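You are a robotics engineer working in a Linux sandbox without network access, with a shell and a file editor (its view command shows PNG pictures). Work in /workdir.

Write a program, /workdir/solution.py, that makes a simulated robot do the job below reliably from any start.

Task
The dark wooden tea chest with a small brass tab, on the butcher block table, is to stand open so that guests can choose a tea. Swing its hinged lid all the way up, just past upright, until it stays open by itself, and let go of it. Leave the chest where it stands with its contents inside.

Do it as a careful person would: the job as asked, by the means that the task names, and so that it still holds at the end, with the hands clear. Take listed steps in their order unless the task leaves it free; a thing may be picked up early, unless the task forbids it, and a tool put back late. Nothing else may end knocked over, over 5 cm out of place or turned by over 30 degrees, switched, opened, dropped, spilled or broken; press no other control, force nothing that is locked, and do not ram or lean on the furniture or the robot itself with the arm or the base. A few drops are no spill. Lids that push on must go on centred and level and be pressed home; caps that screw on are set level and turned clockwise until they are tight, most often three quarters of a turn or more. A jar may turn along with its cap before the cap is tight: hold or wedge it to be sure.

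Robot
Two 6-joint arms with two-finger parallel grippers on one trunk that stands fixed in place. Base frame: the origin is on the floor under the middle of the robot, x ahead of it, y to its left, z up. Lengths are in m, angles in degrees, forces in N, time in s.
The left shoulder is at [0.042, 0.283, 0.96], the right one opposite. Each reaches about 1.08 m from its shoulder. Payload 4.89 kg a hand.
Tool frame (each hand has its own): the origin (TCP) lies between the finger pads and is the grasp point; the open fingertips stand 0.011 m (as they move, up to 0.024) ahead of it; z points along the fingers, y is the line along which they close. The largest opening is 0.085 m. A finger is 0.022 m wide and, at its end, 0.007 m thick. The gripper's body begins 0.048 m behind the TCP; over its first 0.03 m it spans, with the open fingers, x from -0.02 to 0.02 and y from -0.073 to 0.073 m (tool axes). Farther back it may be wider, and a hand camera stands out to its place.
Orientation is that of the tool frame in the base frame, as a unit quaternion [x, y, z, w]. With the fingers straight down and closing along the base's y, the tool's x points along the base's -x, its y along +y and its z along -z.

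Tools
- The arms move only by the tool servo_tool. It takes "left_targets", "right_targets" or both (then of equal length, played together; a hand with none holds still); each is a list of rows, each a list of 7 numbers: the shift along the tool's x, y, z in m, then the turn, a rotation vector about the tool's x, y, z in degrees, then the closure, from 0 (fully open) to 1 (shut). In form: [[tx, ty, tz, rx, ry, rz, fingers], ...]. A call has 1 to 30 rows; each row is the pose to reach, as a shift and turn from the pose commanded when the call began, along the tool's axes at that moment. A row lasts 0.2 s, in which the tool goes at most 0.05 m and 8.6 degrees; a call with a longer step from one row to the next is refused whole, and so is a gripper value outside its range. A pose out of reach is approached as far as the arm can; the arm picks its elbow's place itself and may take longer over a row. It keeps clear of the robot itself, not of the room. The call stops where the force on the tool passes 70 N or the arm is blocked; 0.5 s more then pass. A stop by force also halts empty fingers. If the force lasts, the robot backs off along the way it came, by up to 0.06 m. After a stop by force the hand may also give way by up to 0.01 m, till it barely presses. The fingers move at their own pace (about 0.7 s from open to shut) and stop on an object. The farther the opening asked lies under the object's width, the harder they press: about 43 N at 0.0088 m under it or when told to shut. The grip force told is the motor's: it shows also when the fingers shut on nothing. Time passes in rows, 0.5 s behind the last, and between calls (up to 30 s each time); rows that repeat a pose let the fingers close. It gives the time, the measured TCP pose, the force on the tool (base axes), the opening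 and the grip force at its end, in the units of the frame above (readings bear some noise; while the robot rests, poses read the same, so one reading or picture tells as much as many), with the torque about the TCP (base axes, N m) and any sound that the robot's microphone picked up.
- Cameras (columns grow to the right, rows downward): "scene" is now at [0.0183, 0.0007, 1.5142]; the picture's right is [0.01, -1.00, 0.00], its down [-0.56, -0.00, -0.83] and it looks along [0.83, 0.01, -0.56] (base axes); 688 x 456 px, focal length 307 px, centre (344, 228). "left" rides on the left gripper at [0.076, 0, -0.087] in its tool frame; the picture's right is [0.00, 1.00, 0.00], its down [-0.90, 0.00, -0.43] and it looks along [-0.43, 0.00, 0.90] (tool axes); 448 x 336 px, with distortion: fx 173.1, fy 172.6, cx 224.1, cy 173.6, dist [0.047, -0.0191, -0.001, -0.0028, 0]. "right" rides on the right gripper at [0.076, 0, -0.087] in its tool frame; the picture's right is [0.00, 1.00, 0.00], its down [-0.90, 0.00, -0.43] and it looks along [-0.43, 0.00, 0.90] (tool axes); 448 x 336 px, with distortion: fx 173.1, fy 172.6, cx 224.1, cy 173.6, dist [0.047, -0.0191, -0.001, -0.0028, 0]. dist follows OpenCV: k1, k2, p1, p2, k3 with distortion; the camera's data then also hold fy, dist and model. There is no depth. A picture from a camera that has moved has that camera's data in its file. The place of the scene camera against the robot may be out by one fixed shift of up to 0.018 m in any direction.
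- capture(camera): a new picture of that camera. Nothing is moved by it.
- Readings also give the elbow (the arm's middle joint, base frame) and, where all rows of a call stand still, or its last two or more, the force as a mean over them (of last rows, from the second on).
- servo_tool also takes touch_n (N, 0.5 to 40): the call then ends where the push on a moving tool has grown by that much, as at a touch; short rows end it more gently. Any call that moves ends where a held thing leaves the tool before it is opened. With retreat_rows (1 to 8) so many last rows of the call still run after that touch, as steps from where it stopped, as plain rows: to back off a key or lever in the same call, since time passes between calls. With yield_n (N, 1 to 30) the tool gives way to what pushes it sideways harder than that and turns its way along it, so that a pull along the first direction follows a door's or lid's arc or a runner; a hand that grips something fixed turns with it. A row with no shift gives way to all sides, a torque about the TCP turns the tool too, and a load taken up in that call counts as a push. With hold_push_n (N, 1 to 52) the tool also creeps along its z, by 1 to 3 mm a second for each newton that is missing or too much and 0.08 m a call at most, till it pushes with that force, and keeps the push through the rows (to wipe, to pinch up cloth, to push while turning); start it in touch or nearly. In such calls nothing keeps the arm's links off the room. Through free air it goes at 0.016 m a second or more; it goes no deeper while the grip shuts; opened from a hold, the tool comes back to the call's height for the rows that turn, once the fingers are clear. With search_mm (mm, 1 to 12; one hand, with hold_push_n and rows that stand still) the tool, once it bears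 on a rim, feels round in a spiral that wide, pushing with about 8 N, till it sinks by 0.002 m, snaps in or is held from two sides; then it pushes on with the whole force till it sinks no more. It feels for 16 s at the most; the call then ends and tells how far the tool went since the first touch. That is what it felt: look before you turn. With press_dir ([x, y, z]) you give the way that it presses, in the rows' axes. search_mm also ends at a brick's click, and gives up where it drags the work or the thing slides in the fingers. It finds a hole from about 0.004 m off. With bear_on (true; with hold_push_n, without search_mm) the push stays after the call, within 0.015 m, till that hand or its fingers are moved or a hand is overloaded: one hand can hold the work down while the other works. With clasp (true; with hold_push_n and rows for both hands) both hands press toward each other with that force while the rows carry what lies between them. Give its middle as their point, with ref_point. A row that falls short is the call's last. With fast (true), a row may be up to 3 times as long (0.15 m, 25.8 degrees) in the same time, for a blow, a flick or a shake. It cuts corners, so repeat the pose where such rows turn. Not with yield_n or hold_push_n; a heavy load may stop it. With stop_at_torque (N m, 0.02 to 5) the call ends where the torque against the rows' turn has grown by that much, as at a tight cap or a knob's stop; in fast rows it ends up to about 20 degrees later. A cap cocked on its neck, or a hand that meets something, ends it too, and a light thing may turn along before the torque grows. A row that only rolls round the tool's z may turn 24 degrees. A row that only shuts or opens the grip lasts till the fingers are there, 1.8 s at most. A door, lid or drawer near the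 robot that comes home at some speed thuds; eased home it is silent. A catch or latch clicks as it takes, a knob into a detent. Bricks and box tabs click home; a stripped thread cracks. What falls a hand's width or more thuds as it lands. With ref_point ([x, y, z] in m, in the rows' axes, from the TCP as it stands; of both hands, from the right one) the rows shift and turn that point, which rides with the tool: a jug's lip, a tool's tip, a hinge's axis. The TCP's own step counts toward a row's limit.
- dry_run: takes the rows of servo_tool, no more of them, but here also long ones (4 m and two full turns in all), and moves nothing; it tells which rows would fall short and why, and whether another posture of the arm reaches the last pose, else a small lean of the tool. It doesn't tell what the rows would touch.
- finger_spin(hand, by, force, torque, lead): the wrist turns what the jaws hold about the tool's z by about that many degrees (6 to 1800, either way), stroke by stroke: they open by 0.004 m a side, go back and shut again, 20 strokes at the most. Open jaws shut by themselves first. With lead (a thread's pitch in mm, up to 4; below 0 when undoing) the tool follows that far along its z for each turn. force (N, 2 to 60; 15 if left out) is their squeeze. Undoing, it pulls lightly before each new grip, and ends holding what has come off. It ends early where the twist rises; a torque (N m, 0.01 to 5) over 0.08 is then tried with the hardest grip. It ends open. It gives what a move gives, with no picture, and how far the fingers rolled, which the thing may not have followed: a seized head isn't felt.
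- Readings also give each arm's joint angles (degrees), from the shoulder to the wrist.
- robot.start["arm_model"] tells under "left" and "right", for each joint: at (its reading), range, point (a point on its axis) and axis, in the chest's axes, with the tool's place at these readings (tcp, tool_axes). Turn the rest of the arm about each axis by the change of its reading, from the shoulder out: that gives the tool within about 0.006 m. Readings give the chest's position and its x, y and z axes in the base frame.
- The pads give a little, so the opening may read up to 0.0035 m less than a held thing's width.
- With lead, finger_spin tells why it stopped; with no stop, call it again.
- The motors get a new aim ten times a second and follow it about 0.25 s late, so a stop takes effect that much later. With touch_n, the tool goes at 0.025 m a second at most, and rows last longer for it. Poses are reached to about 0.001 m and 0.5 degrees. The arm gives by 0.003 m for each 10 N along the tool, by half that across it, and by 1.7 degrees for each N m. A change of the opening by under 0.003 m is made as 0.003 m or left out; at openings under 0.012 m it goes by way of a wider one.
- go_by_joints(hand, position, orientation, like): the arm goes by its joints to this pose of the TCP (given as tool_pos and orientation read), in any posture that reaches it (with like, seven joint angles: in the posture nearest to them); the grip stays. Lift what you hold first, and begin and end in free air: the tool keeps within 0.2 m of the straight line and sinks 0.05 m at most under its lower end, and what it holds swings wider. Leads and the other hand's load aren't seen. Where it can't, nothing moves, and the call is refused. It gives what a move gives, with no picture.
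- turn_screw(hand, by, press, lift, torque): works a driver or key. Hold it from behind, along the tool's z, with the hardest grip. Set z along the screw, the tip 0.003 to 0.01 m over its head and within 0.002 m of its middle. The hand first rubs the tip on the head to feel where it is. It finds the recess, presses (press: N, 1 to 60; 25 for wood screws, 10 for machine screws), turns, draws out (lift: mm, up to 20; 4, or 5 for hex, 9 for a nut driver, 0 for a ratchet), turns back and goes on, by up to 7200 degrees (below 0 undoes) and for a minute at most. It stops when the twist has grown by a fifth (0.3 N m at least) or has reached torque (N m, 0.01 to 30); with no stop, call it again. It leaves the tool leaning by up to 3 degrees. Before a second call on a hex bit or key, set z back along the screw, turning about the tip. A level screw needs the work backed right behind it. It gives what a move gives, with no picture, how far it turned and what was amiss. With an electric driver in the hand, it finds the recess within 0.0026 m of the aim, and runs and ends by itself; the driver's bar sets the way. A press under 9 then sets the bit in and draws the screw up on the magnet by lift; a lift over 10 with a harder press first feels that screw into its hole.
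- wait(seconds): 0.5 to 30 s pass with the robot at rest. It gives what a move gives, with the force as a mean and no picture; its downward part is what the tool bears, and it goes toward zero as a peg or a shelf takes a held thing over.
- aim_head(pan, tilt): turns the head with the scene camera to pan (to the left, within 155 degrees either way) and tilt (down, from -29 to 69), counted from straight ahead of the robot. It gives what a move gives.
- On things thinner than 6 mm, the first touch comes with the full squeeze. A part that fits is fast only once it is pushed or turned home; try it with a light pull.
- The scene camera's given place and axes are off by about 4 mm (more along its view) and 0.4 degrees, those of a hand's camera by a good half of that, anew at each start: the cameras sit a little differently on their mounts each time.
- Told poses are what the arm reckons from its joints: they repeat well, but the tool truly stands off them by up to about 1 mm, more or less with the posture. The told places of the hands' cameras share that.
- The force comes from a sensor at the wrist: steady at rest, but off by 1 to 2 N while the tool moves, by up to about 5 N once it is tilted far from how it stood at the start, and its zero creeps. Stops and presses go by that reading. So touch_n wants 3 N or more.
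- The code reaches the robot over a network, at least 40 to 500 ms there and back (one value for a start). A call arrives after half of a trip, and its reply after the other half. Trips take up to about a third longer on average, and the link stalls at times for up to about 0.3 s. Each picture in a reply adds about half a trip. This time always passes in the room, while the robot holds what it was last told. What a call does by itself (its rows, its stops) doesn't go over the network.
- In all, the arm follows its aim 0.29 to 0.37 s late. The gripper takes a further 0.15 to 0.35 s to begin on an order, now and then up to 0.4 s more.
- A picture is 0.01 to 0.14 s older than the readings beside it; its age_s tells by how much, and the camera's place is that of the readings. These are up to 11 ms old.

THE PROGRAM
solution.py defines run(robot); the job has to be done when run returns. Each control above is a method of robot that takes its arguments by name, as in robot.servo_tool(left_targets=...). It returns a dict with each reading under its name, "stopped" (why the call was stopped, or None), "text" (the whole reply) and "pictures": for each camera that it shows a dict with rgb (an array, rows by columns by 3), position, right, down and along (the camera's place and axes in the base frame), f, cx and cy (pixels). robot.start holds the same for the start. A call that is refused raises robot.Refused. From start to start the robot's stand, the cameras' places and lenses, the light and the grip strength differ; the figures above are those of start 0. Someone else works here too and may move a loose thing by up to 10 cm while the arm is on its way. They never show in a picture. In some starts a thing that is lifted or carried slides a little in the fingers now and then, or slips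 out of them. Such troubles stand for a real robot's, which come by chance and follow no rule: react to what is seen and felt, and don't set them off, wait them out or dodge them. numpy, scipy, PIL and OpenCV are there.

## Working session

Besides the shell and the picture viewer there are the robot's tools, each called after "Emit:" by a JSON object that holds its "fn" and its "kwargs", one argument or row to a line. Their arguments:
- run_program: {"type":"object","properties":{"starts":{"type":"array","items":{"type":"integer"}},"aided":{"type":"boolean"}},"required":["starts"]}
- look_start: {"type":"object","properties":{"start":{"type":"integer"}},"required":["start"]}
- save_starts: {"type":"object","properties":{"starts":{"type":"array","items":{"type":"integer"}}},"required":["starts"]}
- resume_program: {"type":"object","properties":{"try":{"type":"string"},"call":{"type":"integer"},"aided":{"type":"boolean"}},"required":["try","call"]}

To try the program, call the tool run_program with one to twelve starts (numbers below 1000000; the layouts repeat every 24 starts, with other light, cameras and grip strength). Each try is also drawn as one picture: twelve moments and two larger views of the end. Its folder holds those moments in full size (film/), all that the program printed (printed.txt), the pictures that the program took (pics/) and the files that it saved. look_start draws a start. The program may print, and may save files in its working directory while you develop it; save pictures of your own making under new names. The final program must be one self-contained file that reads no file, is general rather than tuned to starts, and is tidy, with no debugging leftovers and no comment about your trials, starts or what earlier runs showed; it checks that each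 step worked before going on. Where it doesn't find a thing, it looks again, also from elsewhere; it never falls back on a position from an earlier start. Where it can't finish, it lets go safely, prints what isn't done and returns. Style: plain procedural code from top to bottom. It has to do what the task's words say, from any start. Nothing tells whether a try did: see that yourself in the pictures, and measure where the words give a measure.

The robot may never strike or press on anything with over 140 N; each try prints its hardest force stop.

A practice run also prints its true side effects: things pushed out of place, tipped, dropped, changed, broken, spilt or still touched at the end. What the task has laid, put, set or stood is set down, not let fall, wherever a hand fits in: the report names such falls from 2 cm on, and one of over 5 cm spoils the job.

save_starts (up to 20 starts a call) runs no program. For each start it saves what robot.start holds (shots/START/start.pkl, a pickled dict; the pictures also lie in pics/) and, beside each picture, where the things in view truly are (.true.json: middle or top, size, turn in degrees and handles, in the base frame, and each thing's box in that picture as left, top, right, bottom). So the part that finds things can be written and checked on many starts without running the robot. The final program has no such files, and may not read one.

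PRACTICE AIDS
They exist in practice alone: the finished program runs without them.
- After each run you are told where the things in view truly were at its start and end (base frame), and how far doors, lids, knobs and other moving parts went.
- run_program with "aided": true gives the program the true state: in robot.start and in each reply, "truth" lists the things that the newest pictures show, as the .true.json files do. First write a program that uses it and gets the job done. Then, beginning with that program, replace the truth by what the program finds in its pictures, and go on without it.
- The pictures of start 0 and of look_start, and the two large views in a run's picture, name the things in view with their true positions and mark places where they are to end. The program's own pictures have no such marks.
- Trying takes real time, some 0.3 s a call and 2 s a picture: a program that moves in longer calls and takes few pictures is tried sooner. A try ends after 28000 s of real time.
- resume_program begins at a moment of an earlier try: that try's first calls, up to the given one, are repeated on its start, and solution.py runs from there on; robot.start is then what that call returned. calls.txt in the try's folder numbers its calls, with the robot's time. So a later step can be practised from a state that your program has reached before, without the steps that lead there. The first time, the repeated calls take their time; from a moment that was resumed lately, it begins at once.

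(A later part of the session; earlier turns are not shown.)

```bash
cd /workdir && cat dev/main.py && cat dev/tail.py
```

```text
"""Opens the tea chest.

The chest is found by its outline and its brass tab. One finger goes under the tab and carries
the lid along its arc; the other finger catches the lid past upright and eases it onto its stop.
The fingers never squeeze, so the lid cannot drag the chest along.

A chest's pose is [x, y, z, heading, lid angle]: the middle of its hinge in the base frame, the
direction in which its front faces, and how far the lid is raised (m and degrees).
"""

import cv2
import numpy as np
from scipy.ndimage import map_coordinates, maximum_filter, uniform_filter1d
from scipy.optimize import least_squares
from scipy.spatial.transform import Rotation

UP = np.array([0.0, 0.0, 1.0])

# The chest's shape, from the middle of its hinge: x to the front, y along the hinge, z up.
BODY, LID = 0, 1
BOXES = np.array([[[0.001, -0.120, -0.045], [0.101, 0.120, 0.0]],
                  [[0.0, -0.120, 0.0], [0.102, 0.120, 0.010]]])
BEVEL = 0.002
TAB = np.array([[0.102, -0.015, 0.002], [0.118, 0.015, 0.006]])
LID_STOP = 100.0
LID_OPEN = 95.0

FULL_OPENING = 0.085
WORK_OPENING = 0.05
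PAD_HALF_WIDTH = 0.011
FIRST_SLOPE = 35.0
LAST_SLOPES = (55.0, 50.0, 45.0, 40.0)
TOUCH_N = 10.0
ATTEMPTS = 6


# ---- Geometry ----

def part_axes(chest, part):
    """The axes of the body or the lid, as columns."""
    return Rotation.from_euler("ZY", [chest[3], -chest[4] if part == LID else 0.0], degrees=True).as_matrix()


def place(chest, part, points):
    """Points given in the axes of the body or the lid, in the base frame."""
    return chest[:3] + np.asarray(points) @ part_axes(chest, part).T


def at_angle(chest, angle):
    return np.r_[chest[:4], angle]


def turned_round(chest):
    """The same shut box with its hinge and its front swapped."""
    return np.r_[place(chest, BODY, [BOXES[LID, 1, 0], 0.0, 0.0]), chest[3] % 360 - 180, 0.0]


def apart(one, other):
    """How far the two ends of the hinge lie from one pose to the other, at most."""
    ends = [[0.0, BOXES[BODY, k, 1], 0.0] for k in (0, 1)]
    return np.linalg.norm(place(one, BODY, ends) - place(other, BODY, ends), axis=1).max()


def fingertip_lead(opening):
    """How far the fingertips stand ahead of the TCP; the fingers swing forward on links as they close."""
    return np.sqrt(0.0572 ** 2 - (opening / 2 - 0.005) ** 2) - 0.032


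# ---- Pictures ----

def make_view(picture):
    """A picture's camera data, with the layers in which dark wood and brass stand out."""
    rgb = cv2.GaussianBlur(picture["rgb"].astype(np.float32), (0, 0), 0.7) + 6.0
    red, green, blue = np.moveaxis(rgb, -1, 0)
    return {
        "eye": np.array(picture["position"], float),
        "axes": np.column_stack([picture["right"], picture["down"], picture["along"]]),
        "focal": np.array([picture["f"], picture.get("fy", picture["f"])]),
        "centre": np.array([picture["cx"], picture["cy"]]) - 0.5,
        "dist": picture.get("dist", np.zeros(5)),
        "pale": 2.0 * np.log(green) - np.log(red),
        "tone": green - 0.4 * red,
        "bright": rgb.mean(-1),
        "gold": 1.2 * green - blue,
        "free": np.ones_like(green),
    }


def hand_view(picture, reading, name, shift):
    """A hand camera's view, with the camera shifted on its mount and the fingers masked out."""
    view = make_view(picture)
    position, axes = tool_pose(reading, name)
    half = reading[name + "_opening"] / 2
    view["eye"] += view["axes"] @ shift
    view["tool"] = position, axes, half
    marks = [[PAD_HALF_WIDTH, -half, 0.024], [PAD_HALF_WIDTH, half, 0.024], [0.0, 0.0, -0.03]]
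    left, right, palm = project(view, position + np.array(marks) @ axes.T).astype(int)
    view["free"][left[1] - 4:, :left[0] + 8] = 0
    view["free"][right[1] - 4:, right[0] - 8:] = 0
    view["free"][palm[1]:] = 0
    return view


def project(view, points):
    local = (points - view["eye"]) @ view["axes"]
    x, y = np.clip(np.moveaxis(local[..., :2], -1, 0) / np.maximum(local[..., 2], 1e-3), -1.8, 1.8)
    k1, k2, p1, p2, k3 = view["dist"]
    r2 = x * x + y * y
    radial = 1 + r2 * (k1 + r2 * (k2 + r2 * k3))
    u = x * radial + 2 * p1 * x * y + p2 * (r2 + 2 * x * x)
    v = y * radial + 2 * p2 * x * y + p1 * (r2 + 2 * y * y)
    return np.stack([u, v], -1) * view["focal"] + view["centre"]


def sample(view, layer, pixels):
    return map_coordinates(view[layer], [pixels[..., 1], pixels[..., 0]], order=1,
                           mode="constant" if layer == "free" else "nearest")


def pixels_per_metre(view, chest):
    return view["focal"][0] / np.linalg.norm(chest[:3] - view["eye"])


def mount_shift(views):
    """How far a hand camera sits off its given place (its own axes), from where it sees the open pads."""
    shift = np.zeros(3)
    for step, count in ((0.001, (11, 11, 15)), (0.00025, (6, 6, 8))):
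        ticks = [np.arange(-n, n + 1) * step for n in count]
        shifts = shift + np.stack(np.meshgrid(*ticks), -1).reshape(-1, 3)
        score = np.zeros(len(shifts))
        for view in views:
            position, axes, half = view["tool"]
            tip = fingertip_lead(2 * half)
            for side in (-1, 1):
                corner = np.array([-PAD_HALF_WIDTH, side * half, tip])
                for run_of_edge in ([2 * PAD_HALF_WIDTH, 0.0, 0.0], [0.0, 0.0, -0.03]):
                    points = position + (corner + np.outer(np.linspace(0.12, 0.88, 8), run_of_edge)) @ axes.T
                    pixels = project(view, points - (shifts @ view["axes"].T)[:, None])
                    du, dv = project(view, points[-1]) - project(view, points[0])
                    inward = -side * np.sign(dv) * np.array([dv, -du]) / np.hypot(du, dv)
                    beyond, pad = sample(view, "bright", pixels + inward), sample(view, "bright", pixels - inward)
                    score += np.tanh((beyond - pad) / np.sqrt(beyond + pad) / 5).sum(1)
        shift = shifts[np.argmax(score)]
    return shift


# ---- The chest in a picture ----

def edge_points(box):
    """Points along the twelve edges of a box, and the normals of the two faces that meet at each."""
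    found = []
    for k in range(3):
        i, j = (k + 1) % 3, (k + 2) % 3
        count = max(1, round((box[1, k] - box[0, k]) / 0.005))
        for along in np.linspace(box[0, k], box[1, k], 2 * count + 1)[1::2]:
            for end_i, end_j in ((0, 0), (0, 1), (1, 0), (1, 1)):
                entry = np.zeros((3, 3))
                entry[0, [k, i, j]] = along, box[end_i, i], box[end_j, j]
                entry[1, i], entry[2, j] = 2 * end_i - 1, 2 * end_j - 1
                found.append(entry)
    return np.moveaxis(np.array(found), 1, 0)


EDGES = [edge_points(box + [[BEVEL], [-BEVEL]]) for box in BOXES]


def outline(view, chest, part):
    """The points of a part's contour that stand against the background, and the way out from each."""
    points, face_a, face_b = EDGES[part]
    axes, other_axes = part_axes(chest, part), part_axes(chest, 1 - part)
    sight = (view["eye"] - chest[:3]) @ axes - points
    on_contour = ((sight * face_a).sum(1) > 0) != ((sight * face_b).sum(1) > 0)
    outward = np.cross(np.cross(face_a, face_b), sight)
    outward *= (np.sign((outward * (face_a + face_b)).sum(1)) / np.linalg.norm(outward, axis=1))[:, None]
    points = points + BEVEL * outward
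    eye = (view["eye"] - chest[:3]) @ other_axes
    rays = (points + 0.004 * outward) @ axes.T @ other_axes - eye + 1e-12
    crossings = (BOXES[1 - part][:, None] - eye) / rays
    misses_other_part = crossings.min(0).max(1) > crossings.max(0).min(1)
    keep = on_contour & misses_other_part
    return points[keep], outward[keep]


def contrast(view, chest):
    """How well the picture shows the chest's outline, darker and redder inside than out: up to 1."""
    gap = max(0.003, 1.5 / pixels_per_metre(view, chest))
    steps, free = [], []
    for part in (BODY, LID):
        points, outward = outline(view, chest, part)
        inner, outer = (project(view, place(chest, part, points + way * outward)) for way in (-gap, gap))
        steps.extend(np.tanh((sample(view, "pale", outer) - sample(view, "pale", inner)) / 0.3))
        free.extend(sample(view, "free", inner) * sample(view, "free", outer))
    return np.dot(steps, free) / max(sum(free), 0.5 * len(free), 1.0)


def brass(view, chest):
    """How much more golden the picture is at the tab than on either side of it: up to 0.3."""
    spots = [[[dx, y + dy, 0.0] for dx in (-0.003, 0.003) for dy in (-0.008, 0.0, 0.008)] for y in (0.0, -0.04, 0.04)]
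    pixels = project(view, place(chest, LID, TAB.mean(0) + spots))
    gold = sample(view, "gold", pixels).mean(1)
    lead = (gold[0] - gold[1:].max()) / sample(view, "bright", pixels).mean()
    return np.clip(lead, 0.0, 0.3) * sample(view, "free", pixels[0]).mean()


def likeness(view, chest):
    return contrast(view, chest) + brass(view, chest)


def nearest_edges(view, chest, part, reach):
    """For a part's contour: its points, the strongest edges within reach pixels, and their weighted normals."""
    points, outward = outline(view, chest, part)
    pixels = project(view, place(chest, part, points))
    normals = project(view, place(chest, part, points + 0.001 * outward)) - pixels
    normals /= np.linalg.norm(normals, axis=1, keepdims=True) + 1e-9
    offsets = np.arange(-reach - 1.5, reach + 1.6, 0.5)
    lines = pixels[:, None] + offsets[:, None] * normals[:, None]
    tone, level = sample(view, "tone", lines), sample(view, "bright", lines)[:, 2:-2]
    rise = tone[:, 4:] - tone[:, :-4]
    rows, best = np.arange(len(points)), 1 + np.argmax((rise / np.sqrt(level))[:, 1:-1], axis=1)
    before, peak, after = (rise[rows, best + k] for k in (-1, 0, 1))
    fraction = np.clip(0.5 * (after - before) / np.maximum(2 * peak - before - after, 1e-6), -2, 2)
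    edges = pixels + (offsets[best + 2] + 0.5 * fraction)[:, None] * normals
    weights = np.clip(peak / level[rows, best] / 0.12, 0, 1) * (sample(view, "free", lines).min(1) > 0.99)
    return points, edges, weights[:, None] * normals


def fit(views, chest, slack):
    """Pulls the chest's outline onto the edges that the views show; it may lie off by about slack."""
    spread = np.array([slack, slack, slack, 400 * slack, 3.0 if chest[4] > 0 else 0.0])
    change = np.zeros(5)

    def misses(change):
        pose = chest + change * spread
        miss = np.concatenate([((project(view, place(pose, part, points)) - edges) * normals).sum(1) / softness
                               for view, part, softness, (points, edges, normals) in matches])
        return np.r_[0.5 * np.sign(miss) * np.sqrt(np.log1p(miss ** 2)), change]

    for share in (1.0, 0.5, 0.25, 0.0):
        matches = []
        for view in views:
            reach = max(2, round(share * slack * pixels_per_metre(view, chest)))
            matches += [(view, part, max(0.6, reach / 4), nearest_edges(view, chest + change * spread, part, reach))
                        for part in (BODY, LID)]
        change = least_squares(misses, change, method="lm", max_nfev=60).x
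    return chest + change * spread


def likely_chests(view, middle, radius, heights):
    """Tries a shut chest at every place and heading around middle; gives the best few that differ."""
    cell = 0.01
    half = np.round((BOXES[BODY, 1, :2] - BOXES[BODY, 0, :2]) / 2 / cell).astype(int)
    ticks = np.arange(-radius - 0.14, radius + 0.14, cell)
    grid = np.stack(np.meshgrid(ticks, ticks, [0.0], indexing="ij"), -1)[:, :, 0]
    found = []
    for height in heights:
        for heading in np.arange(0.0, 180.0, 7.5):
            frame = np.array([middle[0], middle[1], height, heading, 0.0])
            spots, eye = place(frame, BODY, grid), (view["eye"] - frame[:3]) @ part_axes(frame, BODY)
            pixels = np.array([project(view, spots + z * UP) for z in (BOXES[LID, 1, 2], BOXES[BODY, 0, 2])])
            pale, free = sample(view, "pale", pixels), sample(view, "free", pixels)
            score = 0.0
            for k in (0, 1):
                step = np.tanh((np.roll(pale, -1, k + 1) - np.roll(pale, 1, k + 1)) / 0.3)
                step *= np.roll(free, -1, k + 1) * np.roll(free, 1, k + 1)
                top, foot = uniform_filter1d(step, 2 * half[1 - k] - 1, axis=2 - k)
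                for way in (-1, 1):
                    # A side that faces the camera meets the background at its foot, any other at its top.
                    side = way * np.where(way * (eye[k] - grid[..., k]) > 0, foot, top)
                    score = score + np.roll(side, -way * half[k], k) / 4
            peaks = (score == maximum_filter(score, 9)) & (score > 0.3) & (np.linalg.norm(grid, axis=-1) < radius)
            found += [(value, np.r_[spot, heading, 0.0]) for value, spot in zip(score[peaks], spots[peaks])]
    chosen = []
    for _, pose in sorted(found, key=lambda entry: -entry[0]):
        if len(chosen) == 5:
            break
        gaps = [np.linalg.norm(project(view, pose[:3]) - project(view, other[:3])) for other in chosen]
        if min(gaps, default=np.inf) > 0.04 * pixels_per_metre(view, pose):
            chosen.append(pose)
    return [np.r_[place(pose, BODY, [-BOXES[LID, 1, 0] / 2, 0.0, 0.0]), pose[3:]] for pose in chosen]


def search(view, middle, radius, heights):
    """The shut chest within radius of middle, or None."""
    chests = [fit([view], seed, 0.018) for seed in likely_chests(view, middle, radius, heights)]
    chests += [turned_round(chest) for chest in chests]
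    chests = [chest for chest in chests if brass(view, chest) > 0.1 and contrast(view, chest) > 0.6]
    return max(chests, key=lambda chest: likeness(view, chest), default=None)


def lid_angle(view, chest):
    """The lid angle that explains the picture best, for a chest whose place is known."""
    return max(np.arange(0.0, LID_STOP + 5, 2.0), key=lambda angle: likeness(view, at_angle(chest, angle)))


def recognise(view, chest):
    """The chest with its lid as it stands now, if it is still about at this place; else None."""
    seen = fit([view], at_angle(chest, lid_angle(view, chest)), 0.008)
    return seen if contrast(view, seen) > 0.6 and apart(seen, chest) < 0.015 else None


# ---- The hand ----

def tool_pose(reading, name):
    return np.array(reading[name + "_tool_pos"]), Rotation.from_quat(reading[name + "_orientation"]).as_matrix()


def make_hand(start, name):
    """What is kept about a hand: its last reading, its resting pose and what is known of its camera."""
    shift = np.zeros(3)
    return {"name": name, "reading": start, "rest": (*tool_pose(start, name), FULL_OPENING), "shift": shift,
            "pad_views": [hand_view(start["pictures"][name], start, name, shift)]}


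def rows_to(hand, poses):
    """Poses (position, axes, opening) as rows for servo_tool."""
    origin, frame = tool_pose(hand["reading"], hand["name"])
    return {hand["name"] + "_targets": [
        np.r_[(position - origin) @ frame, Rotation.from_matrix(frame.T @ axes).as_rotvec(degrees=True),
              1 - opening / FULL_OPENING].tolist() for position, axes, opening in poses]}


def move(robot, hand, poses, step=0.04, **options):
    """Goes through the poses on straight lines, at most step a row; tells whether it got there."""
    here, frame = tool_pose(hand["reading"], hand["name"])
    path = []
    for position, axes, opening in poses:
        turn = Rotation.from_matrix(frame.T @ axes).as_rotvec()
        count = int(max(np.linalg.norm(position - here) / step, np.degrees(np.linalg.norm(turn)) / 7.0)) + 1
        path += [(here + share * (position - here), frame @ Rotation.from_rotvec(share * turn).as_matrix(), opening)
                 for share in np.arange(1, count + 1) / count]
        here, frame = position, axes
    for first in range(0, len(path), 30):
        part = path[first:first + 30]
        hand["reading"] = robot.servo_tool(**rows_to(hand, part), **options)
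        reached = tool_pose(hand["reading"], hand["name"])[0]
        if hand["reading"]["stopped"] or np.linalg.norm(reached - part[-1][0]) > 0.005:
            return False
    return True


def look(robot, hand, calibrate=False):
    """A new view from the hand; with calibrate, the open fingers in it also serve to place its camera."""
    name = hand["name"]
    picture = robot.capture(camera=name)["pictures"][name]
    if calibrate and len(hand["pad_views"]) < 3:
        hand["pad_views"].append(hand_view(picture, hand["reading"], name, np.zeros(3)))
        hand["shift"] = mount_shift(hand["pad_views"])
    return hand_view(picture, hand["reading"], name, hand["shift"])


def finger_pose(hand, chest, tip, slope, opening):
    """The pose with the lower fingertip at tip, pointing at the chest's front and down by slope."""
    front, side, _ = part_axes(chest, BODY).T
    cos, sin = np.cos(np.radians(slope)), np.sin(np.radians(slope))
    ahead, below = -cos * front - sin * UP, sin * front - cos * UP
    camera_side = side if hand["name"] == "left" else -side
    position = tip - below * opening / 2 - ahead * fingertip_lead(opening)
    return position, np.column_stack([camera_side, np.cross(ahead, camera_side), ahead]), opening


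def high_pose(hand, chest):
    """Above the chest, clear of its lid at any angle, with all of it in the camera's view."""
    position, axes, opening = finger_pose(hand, chest, place(chest, BODY, [0.17, 0.0, 0.17]), 58.0, FULL_OPENING)
    return position - 0.03 * axes[:, 0], axes, opening


def low_pose(hand, chest):
    """Before the tab, and still higher than the shut lid."""
    return finger_pose(hand, chest, place(chest, BODY, [0.19, 0.0, 0.035]), 45.0, FULL_OPENING)


def swing_pose(hand, chest, angle, last_slope, opening=None):
    """The pose in which the lower finger bears the lid at this angle.

    The finger first lifts the tab, then slides in under the lid. Near the top the fingers close so far
    that the upper one overlaps the tab from behind, with a little play.
    """
    overlap, play = 0.010, 0.006
    lean = np.radians(LID_STOP - last_slope)
    last_opening = (TAB[1, 2] + play + overlap * np.tan(lean)) / np.cos(lean)
    last_radius = TAB[1, 0] - overlap - last_opening * np.sin(lean)
    slope = np.interp(angle, [0, 25, LID_STOP], [FIRST_SLOPE, min(45.0, last_slope), last_slope])
    radius = np.interp(angle, [14, 25, LID_STOP], [TAB[1, 0] - 0.009, 0.09, last_radius])
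    sag = min(0.0, TAB[0, 2] - (TAB[1, 0] - radius) * np.tan(np.radians(slope - angle)))
    tip = place(at_angle(chest, angle), LID, [radius, 0.0, sag])
    return finger_pose(hand, chest, tip, slope, opening or np.interp(angle, [50, 70], [WORK_OPENING, last_opening]))


def drawn_back(pose, distance):
    position, axes, opening = pose
    return position - distance * axes[:, 2], axes, opening


def reachable(robot, hand, poses):
    reply = robot.dry_run(**rows_to(hand, poses))
    print("DRY", reply)
    return True


# ---- The steps of the job ----

def find_chest(robot, hands):
    """Looks for the chest within the arms' reach: with the head, then also from the hands and from new places."""
    def in_reach(view):
        return search(view, (0.7, 0.0), 0.5, np.arange(0.7, 1.16, 0.05))

    for lift, head_poses in ((0.0, [None]), (0.12, [(0, 40), (25, 40), (-25, 40)])):
        for hand in hands:
            position, axes, opening = hand["rest"]
            if np.linalg.norm(tool_pose(hand["reading"], hand["name"])[0] - position - lift * UP) > 0.01:
                move(robot, hand, [(position + lift * UP, axes, opening)])
        for head_pose in head_poses:
            if head_pose:
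                robot.aim_head(pan=head_pose[0], tilt=head_pose[1])
            chest = in_reach(make_view(robot.capture(camera="scene")["pictures"]["scene"]))
            if chest is not None:
                return chest
        for hand in hands:
            chest = in_reach(look(robot, hand))
            if chest is not None:
                return chest
    return None


def survey(robot, hand, chest):
    """Looks at the chest from above, following it if it stands elsewhere; gives its pose and the view."""
    for _ in range(3):
        move(robot, hand, [high_pose(hand, chest)])
        view = look(robot, hand, calibrate=True)
        seen = recognise(view, chest)
        if seen is None:
            seen = search(view, place(chest, BODY, BOXES[BODY].mean(0)), 0.18, chest[2] + np.array([-0.025, 0.0, 0.025]))
        if seen is None:
            break
        chest, was_centred = seen, apart(seen, chest) < 0.04
        if was_centred:
            return chest, view
    return None, None


def reach_under_tab(robot, hand, chest, first_view, last_slope):
    """Comes closer in stages, looking at each, and slips the lower finger under the tab.

    Gives the chest's refined pose, or None if it has moved or the hand met something.
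    """
    views = [first_view]

    def under_tab():
        return swing_pose(hand, chest, chest[4] - 6.0, last_slope, WORK_OPENING)

    for close in (False, True):
        if close:
            arrived = move(robot, hand, [drawn_back(under_tab(), 0.035 + 0.04 * (chest[4] > 10))], 0.01, touch_n=TOUCH_N)
        else:
            arrived = move(robot, hand, [low_pose(hand, chest)], 0.03)
        views.append(look(robot, hand))
        if not arrived or recognise(views[-1], chest) is None:
            return None
        chest = fit(views, chest, 0.005)
        if contrast(views[-1], chest) < 0.5:
            return None
    return chest if move(robot, hand, [drawn_back(under_tab(), 0.025), under_tab()], 0.005, touch_n=TOUCH_N) else None


def swing_lid(robot, hand, chest, last_slope):
    """Carries the lid up to its stop, checking on the way that it is on the finger; else lowers it again."""
    def along_arc(first, last, step):
        angles = np.linspace(first, last, int(abs(last - first) / 3) + 2)
        return move(robot, hand, [swing_pose(hand, chest, angle, last_slope) for angle in angles], step, touch_n=TOUCH_N)

    angle = chest[4]
    for goal in (30.0, 75.0):
        if angle < goal:
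            if not along_arc(angle, goal, 0.007) or lid_angle(look(robot, hand), chest) < goal - 12:
                return
            angle = goal
    along_arc(angle, LID_STOP - 1.0, 0.003)


def let_go(robot, hand):
    """Opens the fingers and draws them straight back."""
    position, axes = tool_pose(hand["reading"], hand["name"])
    pose = position, axes, WORK_OPENING + 0.015
    move(robot, hand, [pose] * 3 + [drawn_back(pose, 0.09)], 0.015)


def run(robot):
    hands = [make_hand(robot.start, name) for name in ("left", "right")]
    hand = chest = None
    problem = "its lid does not stay open"
    for attempt in range(ATTEMPTS + 1):
        if chest is None:
            chest = find_chest(robot, hands)
            if chest is None:
                problem = "it was not found"
                break
            hand = hands[0] if np.sin(np.radians(chest[3])) >= 0 else hands[1]
        chest, view = survey(robot, hand, chest)
        if chest is None:
            continue
        if chest[4] >= LID_OPEN:
            problem = None
            break
        if attempt == ATTEMPTS:
            break
        last_slope = next((slope for slope in LAST_SLOPES if reachable(
            robot, hand, [swing_pose(hand, chest, angle, slope) for angle in (0, 50, LID_STOP + 3)])), None)
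        if last_slope is None:
            problem = "its lid is out of reach"
            break
        measured = reach_under_tab(robot, hand, chest, view, last_slope)
        if measured is not None:
            chest = measured
            swing_lid(robot, hand, chest, last_slope)
        let_go(robot, hand)
    if hand is not None:
        move(robot, hand, [hand["rest"]])
    print(f"Not done: the tea chest is not open; {problem}." if problem else "The tea chest stands open.")


# ---- DEV ----
import pickle, time
np.set_printoptions(precision=4, suppress=True, linewidth=170)
LOG = []
def _wrap(name, show):
    f = globals()[name]
    def g(*a, **k):
        t = time.process_time(); r = f(*a, **k)
        print(name, show(a, k, r), f"{time.process_time()-t:.1f}s")
        return r
    globals()[name] = g
def _c(view, c): return None if c is None else (c, round(float(contrast(view, c)), 2), round(float(brass(view, c)), 2))
_wrap("search", lambda a, k, r: _c(a[0], r))
_wrap("recognise", lambda a, k, r: _c(a[0], r))
_wrap("lid_angle", lambda a, k, r: (r, round(float(likeness(a[0], at_angle(a[1], r))), 2), round(float(likeness(a[0], at_angle(a[1], 0))), 2)))
_wrap("mount_shift", lambda a, k, r: r * 1000)
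_wrap("reach_under_tab", lambda a, k, r: r)
def _m(a, k, r):
    R = a[1]["reading"]; n = a[1]["name"]
    d = {t["name"]: t for t in R.get("truth", [])}.get("tea chest lid", {})
    return (r, R["clock"], R["stopped"], R[n + "_ft_force"], R[n + "_joint angles"][3], d.get("now"), d.get("pivot"),
            [l for l in R["text"].split("\n") if any(w in l.lower() for w in ("sound", "thud", "heard", "short"))])
_wrap("move", _m)
_hv = hand_view
def hand_view(picture, reading, name, shift):
    if not LOG or LOG[-1][0] is not picture: LOG.append((picture, {k: v for k, v in reading.items() if k != "pictures"}, name))
    return _hv(picture, reading, name, shift)
_run = run
def run(robot):
    try: _run(robot)
    finally: pickle.dump(LOG, open("log.pkl", "wb"))
```

```bash
cd /workdir && ls dev runs shots | head -100; cat dev/t3.py; cat dev/t_hand.py; cat dev/t_scene.py; cat dev/mont.py
```

```text
dev:
aided_v1.py
c.png
geo.py
m1.png
m2.png
main.py
mont.py
t2.py
t3.py
t_glob.py
t_hand.py
t_pre.py
t_scene.py
tail.py
vis.py

runs:
003_start0
004_start0
005_start1
005_start14
005_start18
005_start2
005_start20
005_start3

shots:
0
1
10
11
12
13
14
15
16
17
18
19
2
20
21
22
23
3
4
5
6
7
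8
9
import sys,glob,pickle,time,json; sys.path.insert(0,'/workdir/dev')
import t_hand, main
from main import *
np.set_printoptions(precision=3,suppress=True,linewidth=170)
for f in sorted(glob.glob('/workdir/runs/005_*/log.pkl')):
    log,truth,V=t_hand.data(f)
    def hv(k,shift):
        p,Q=V[k]['tool']; rd={'left_tool_pos':p,'left_orientation':Rotation.from_matrix(Q).as_quat(),'left_opening':V[k]['opening']}
        return hand_view(log[k]['pictures']['left'],rd,'left',shift)
    t=time.time()
    print(f,[(mount_shift([hv(k,np.zeros(3)) for k in ks])*1000).tolist() for ks in (['start'],['v1'],['v2'])],time.time()-t)
    s=mount_shift([hv(k,np.zeros(3)) for k in ['start','v1']])
    W={k:hv(k,s) for k in V}
    c=search(W['v1'],truth[:2],0.18,0.954+np.array([-.025,0,.025]))
    print('  ',t_hand.err(c,truth),round(contrast(W['v1'],c),2),brass(W['v1'],c))
    c=fit([W[k] for k in ['v1','v2','v3']],c,0.005); print('  ',t_hand.err(c,truth),[round(float(contrast(W[k],c)),2) for k in ['v1','v2','v3']])
    for k in ['v1','v2','v3','lift','deep','top','end']:
        a=lid_angle(W[k],c); r=recognise(W[k],c)
        print('     ',k,a,round(likeness(W[k],at_angle(c,a)),2),round(likeness(W[k],at_angle(c,0)),2),None if r is None else (t_hand.err(r,truth),round(float(r[4]),1),round(float(contrast(W[k],r)),2)))
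import sys,json,time,pickle,glob; sys.path.insert(0,'/workdir/dev')
import vis
from vis import *
from mont import mont
np.set_printoptions(precision=3,suppress=True,linewidth=170)
PIV=np.array([[0.8282,-0.0502],[0.8282,0.0205],[0.7928,-0.0148],[0.8635,-0.0148]])
def hview(p,g,start):
    s=start['pictures']['left']; Q0=Rotation.from_quat(start['left_orientation']).as_matrix()
    ax=lambda p: np.column_stack([p['right'],p['down'],p['along']])
    C=Q0.T@ax(s); cam=Q0.T@(s['position']-start['left_tool_pos'])
    Q=ax(p)@C.T
    return make_view(p,(p['position']-Q@cam,Q),g)
def data(f):
    log=dict(pickle.load(open(f,'rb')))
    t=[t for t in log['v1']['truth'] if t['name']=='tea chest lid'][0]
    truth=np.r_[t['pivot'],135,0]
    truth[:2]=PIV[np.argmin(np.linalg.norm(PIV-truth[:2],axis=1))]
    V={k:hview(log[k]['pictures']['left'],g,log['start']) for k,g in dict(start=.085,v1=.085,v2=.085,v3=.04,lift=.04,deep=.04,top=.031,end=.085).items()}
    return log,truth,V
def err(c,truth): return (part_axes(truth,0).T@(c[:3]-truth[:3])*1000).round(1),round(float(c[3]-truth[3]),1)
import sys,json,time; sys.path.insert(0,'/workdir/dev')
from vis import *
from geo import load
np.set_printoptions(precision=3,suppress=True,linewidth=150)
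for i in map(int,sys.argv[1:]):
    d=load(i); t=[t for t in json.load(open(f'/workdir/shots/{i}/pics/000_scene.true.json'))['things'] if t['name']=='tea chest lid'][0]
    t0=time.time()
    v=make_view(d['pictures']['scene'])
    c,s,b,s0=search(v,(0.7,0),0.5,np.arange(0.72,1.13,0.05),len(sys.argv)<5)
    print(i,((c[:3]-t['pivot'])*1000).round(1),round(c[3]-135,1),round(s0,2),round(s,2),round(b,2),round(time.time()-t0,1))
import sys, numpy as np
from PIL import Image, ImageDraw
def mont(files,cols,out,scale=1.0,labels=None):
    ims=[Image.open(f).convert('RGB') if isinstance(f,str) else Image.fromarray(f) for f in files]
    w,h=int(ims[0].width*scale),int(ims[0].height*scale)
    rows=(len(ims)+cols-1)//cols
    M=Image.new('RGB',(w*cols,h*rows))
    for i,im in enumerate(ims):
        im=im.resize((w,h),Image.LANCZOS)
        ImageDraw.Draw(im).text((3,3),str(labels[i] if labels else i),fill=(255,255,0))
        M.paste(im,((i%cols)*w,(i//cols)*h))
    M.save(out)
```

```bash
cd /workdir && sed -i 's/^LID_OPEN = 95.0/LID_OPEN = 93.0/' dev/main.py && cat dev/main.py dev/tail.py > solution.py && python -c "import solution"
```

```text
(no output)
```

Emit:
{"fn": "run_program", "kwargs": {
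  "starts": [4]
}}

```text
start 4: the program ran to its end; ended at 33 s after 18 calls; force stops 0; side effects: none; picture: runs/006_start4/film.png
truly, at the start (base frame, m): tea chest lid middle [0.792, 0.057, 0.959], turned to -0.0 degrees (shut 0.0, open 100.0)
truly, at the end (base frame, m): tea chest lid middle [0.838, 0.01, 1.004], turned to 100.0 degrees (shut 0.0, open 100.0)
truly, parts that move: tea chest lid turns from 0 (shut) to 100 (open) degrees: -0 at the start, -0 to 100 on the way, 100 at the end
search (array([  0.8374,   0.0228,   0.959 , 134.8698,   0.    ]), 0.98, 0.3) 1.6s
move (True, 4.4, None, [-1.4, 1.3, -1.5], 76.0, None, None, []) 0.0s
mount_shift [-1.25  2.25  3.  ] 0.2s
lid_angle (np.float64(0.0), 0.5, 0.5) 0.0s
recognise (array([  0.8282,   0.0209,   0.9501, 134.6152,   0.    ]), 0.8, 0.3) 0.1s
DRY {'stopped': None, 'text': 'every row is in reach', 'every row is in reach': '', 'pictures': {}}
move (True, 6.7, None, [-2.1, 1.7, -1.5], 106.7, None, None, []) 0.0s
lid_angle (np.float64(2.0), 1.26, 1.26) 0.0s
recognise (array([  0.8289,   0.0204,   0.9508, 134.6134,   0.7585]), 0.97, 0.3) 0.1s
move (True, 9.6, None, [-2.9, 2.0, -2.0], 108.6, None, None, []) 0.0s
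lid_angle (np.float64(2.0), 1.28, 1.28) 0.0s
recognise (array([  0.8289,   0.0202,   0.9515, 134.8383,   1.0109]), 0.98, 0.3) 0.1s
move (True, 12.1, None, [-2.8, 1.8, -2.2], 104.4, None, None, []) 0.0s
reach_under_tab [  0.8287   0.0207   0.9516 134.7836   0.    ] 0.4s
move (True, 15.9, None, [-2.0, 1.8, -2.7], 91.5, None, None, []) 0.0s
lid_angle (np.float64(32.0), 0.84, 0.52) 0.0s
move (True, 20.4, None, [-1.7, 1.6, -1.7], 74.2, None, None, []) 0.0s
lid_angle (np.float64(74.0), 1.03, 0.45) 0.0s
move (True, 25.2, None, [-1.0, 1.6, -1.2], 63.6, None, None, []) 0.0s
move (True, 28.1, None, [-1.0, 0.7, -1.8], 67.3, None, None, []) 0.0s
move (True, 29.4, None, [-0.6, 1.0, -2.0], 78.1, None, None, []) 0.0s
mount_shift [-1.25  2.    3.25] 0.2s
lid_angle (np.float64(96.0), 0.9, 0.32) 0.0s
recognise (array([  0.8302,   0.0187,   0.9507, 134.3337,  97.4149]), 0.95, 0.0) 0.1s
move (True, 32.6, None, [0.7, -0.6, -0.1], 78.3, None, None, []) 0.0s
The tea chest stands open.
```

View /workdir/runs/006_start4/film.png

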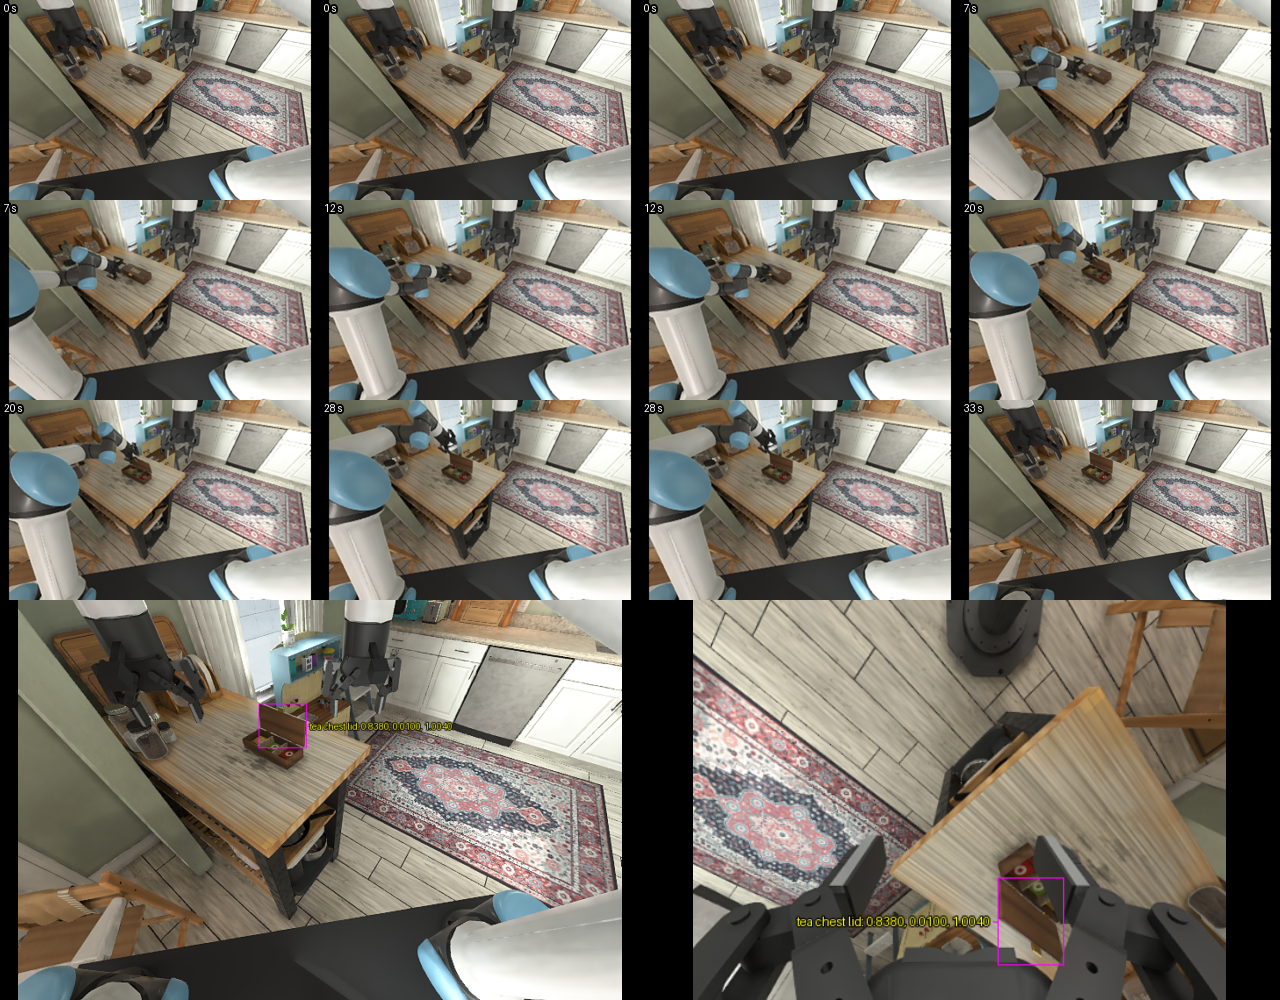

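```bash
cd /workdir && cat runs/006_start4/calls.txt | cut -c1-250; ls runs/006_start4 runs/006_start4/*/
```

```text
1 0.1 s capture
2 4.4 s servo_tool
3 4.5 s capture
4 5.0 s dry_run
5 6.7 s servo_tool
6 6.8 s capture
7 9.6 s servo_tool
8 9.7 s capture
9 12.1 s servo_tool
10 15.9 s servo_tool
11 16.0 s capture
12 20.4 s servo_tool
13 20.5 s capture
14 25.2 s servo_tool
15 28.1 s servo_tool
16 29.4 s servo_tool
17 29.5 s capture
18 32.6 s servo_tool
runs/006_start4:
calls.txt
film
film.png
log.pkl
pics
printed.txt
solution.py

runs/006_start4/film/:
00_0s.png
01_0s.png
02_0s.png
03_7s.png
04_7s.png
05_12s.png
06_12s.png
07_20s.png
08_20s.png
09_28s.png
10_28s.png
11_33s.png

runs/006_start4/pics/:
000_left.json
000_left.png
000_right.json
000_right.png
000_scene.json
000_scene.png
001_scene.json
001_scene.png
003_left.json
003_left.png
007_left.json
007_left.png
009_left.json
009_left.png
013_left.json
013_left.png
016_left.json
016_left.png
021_left.json
021_left.png
```

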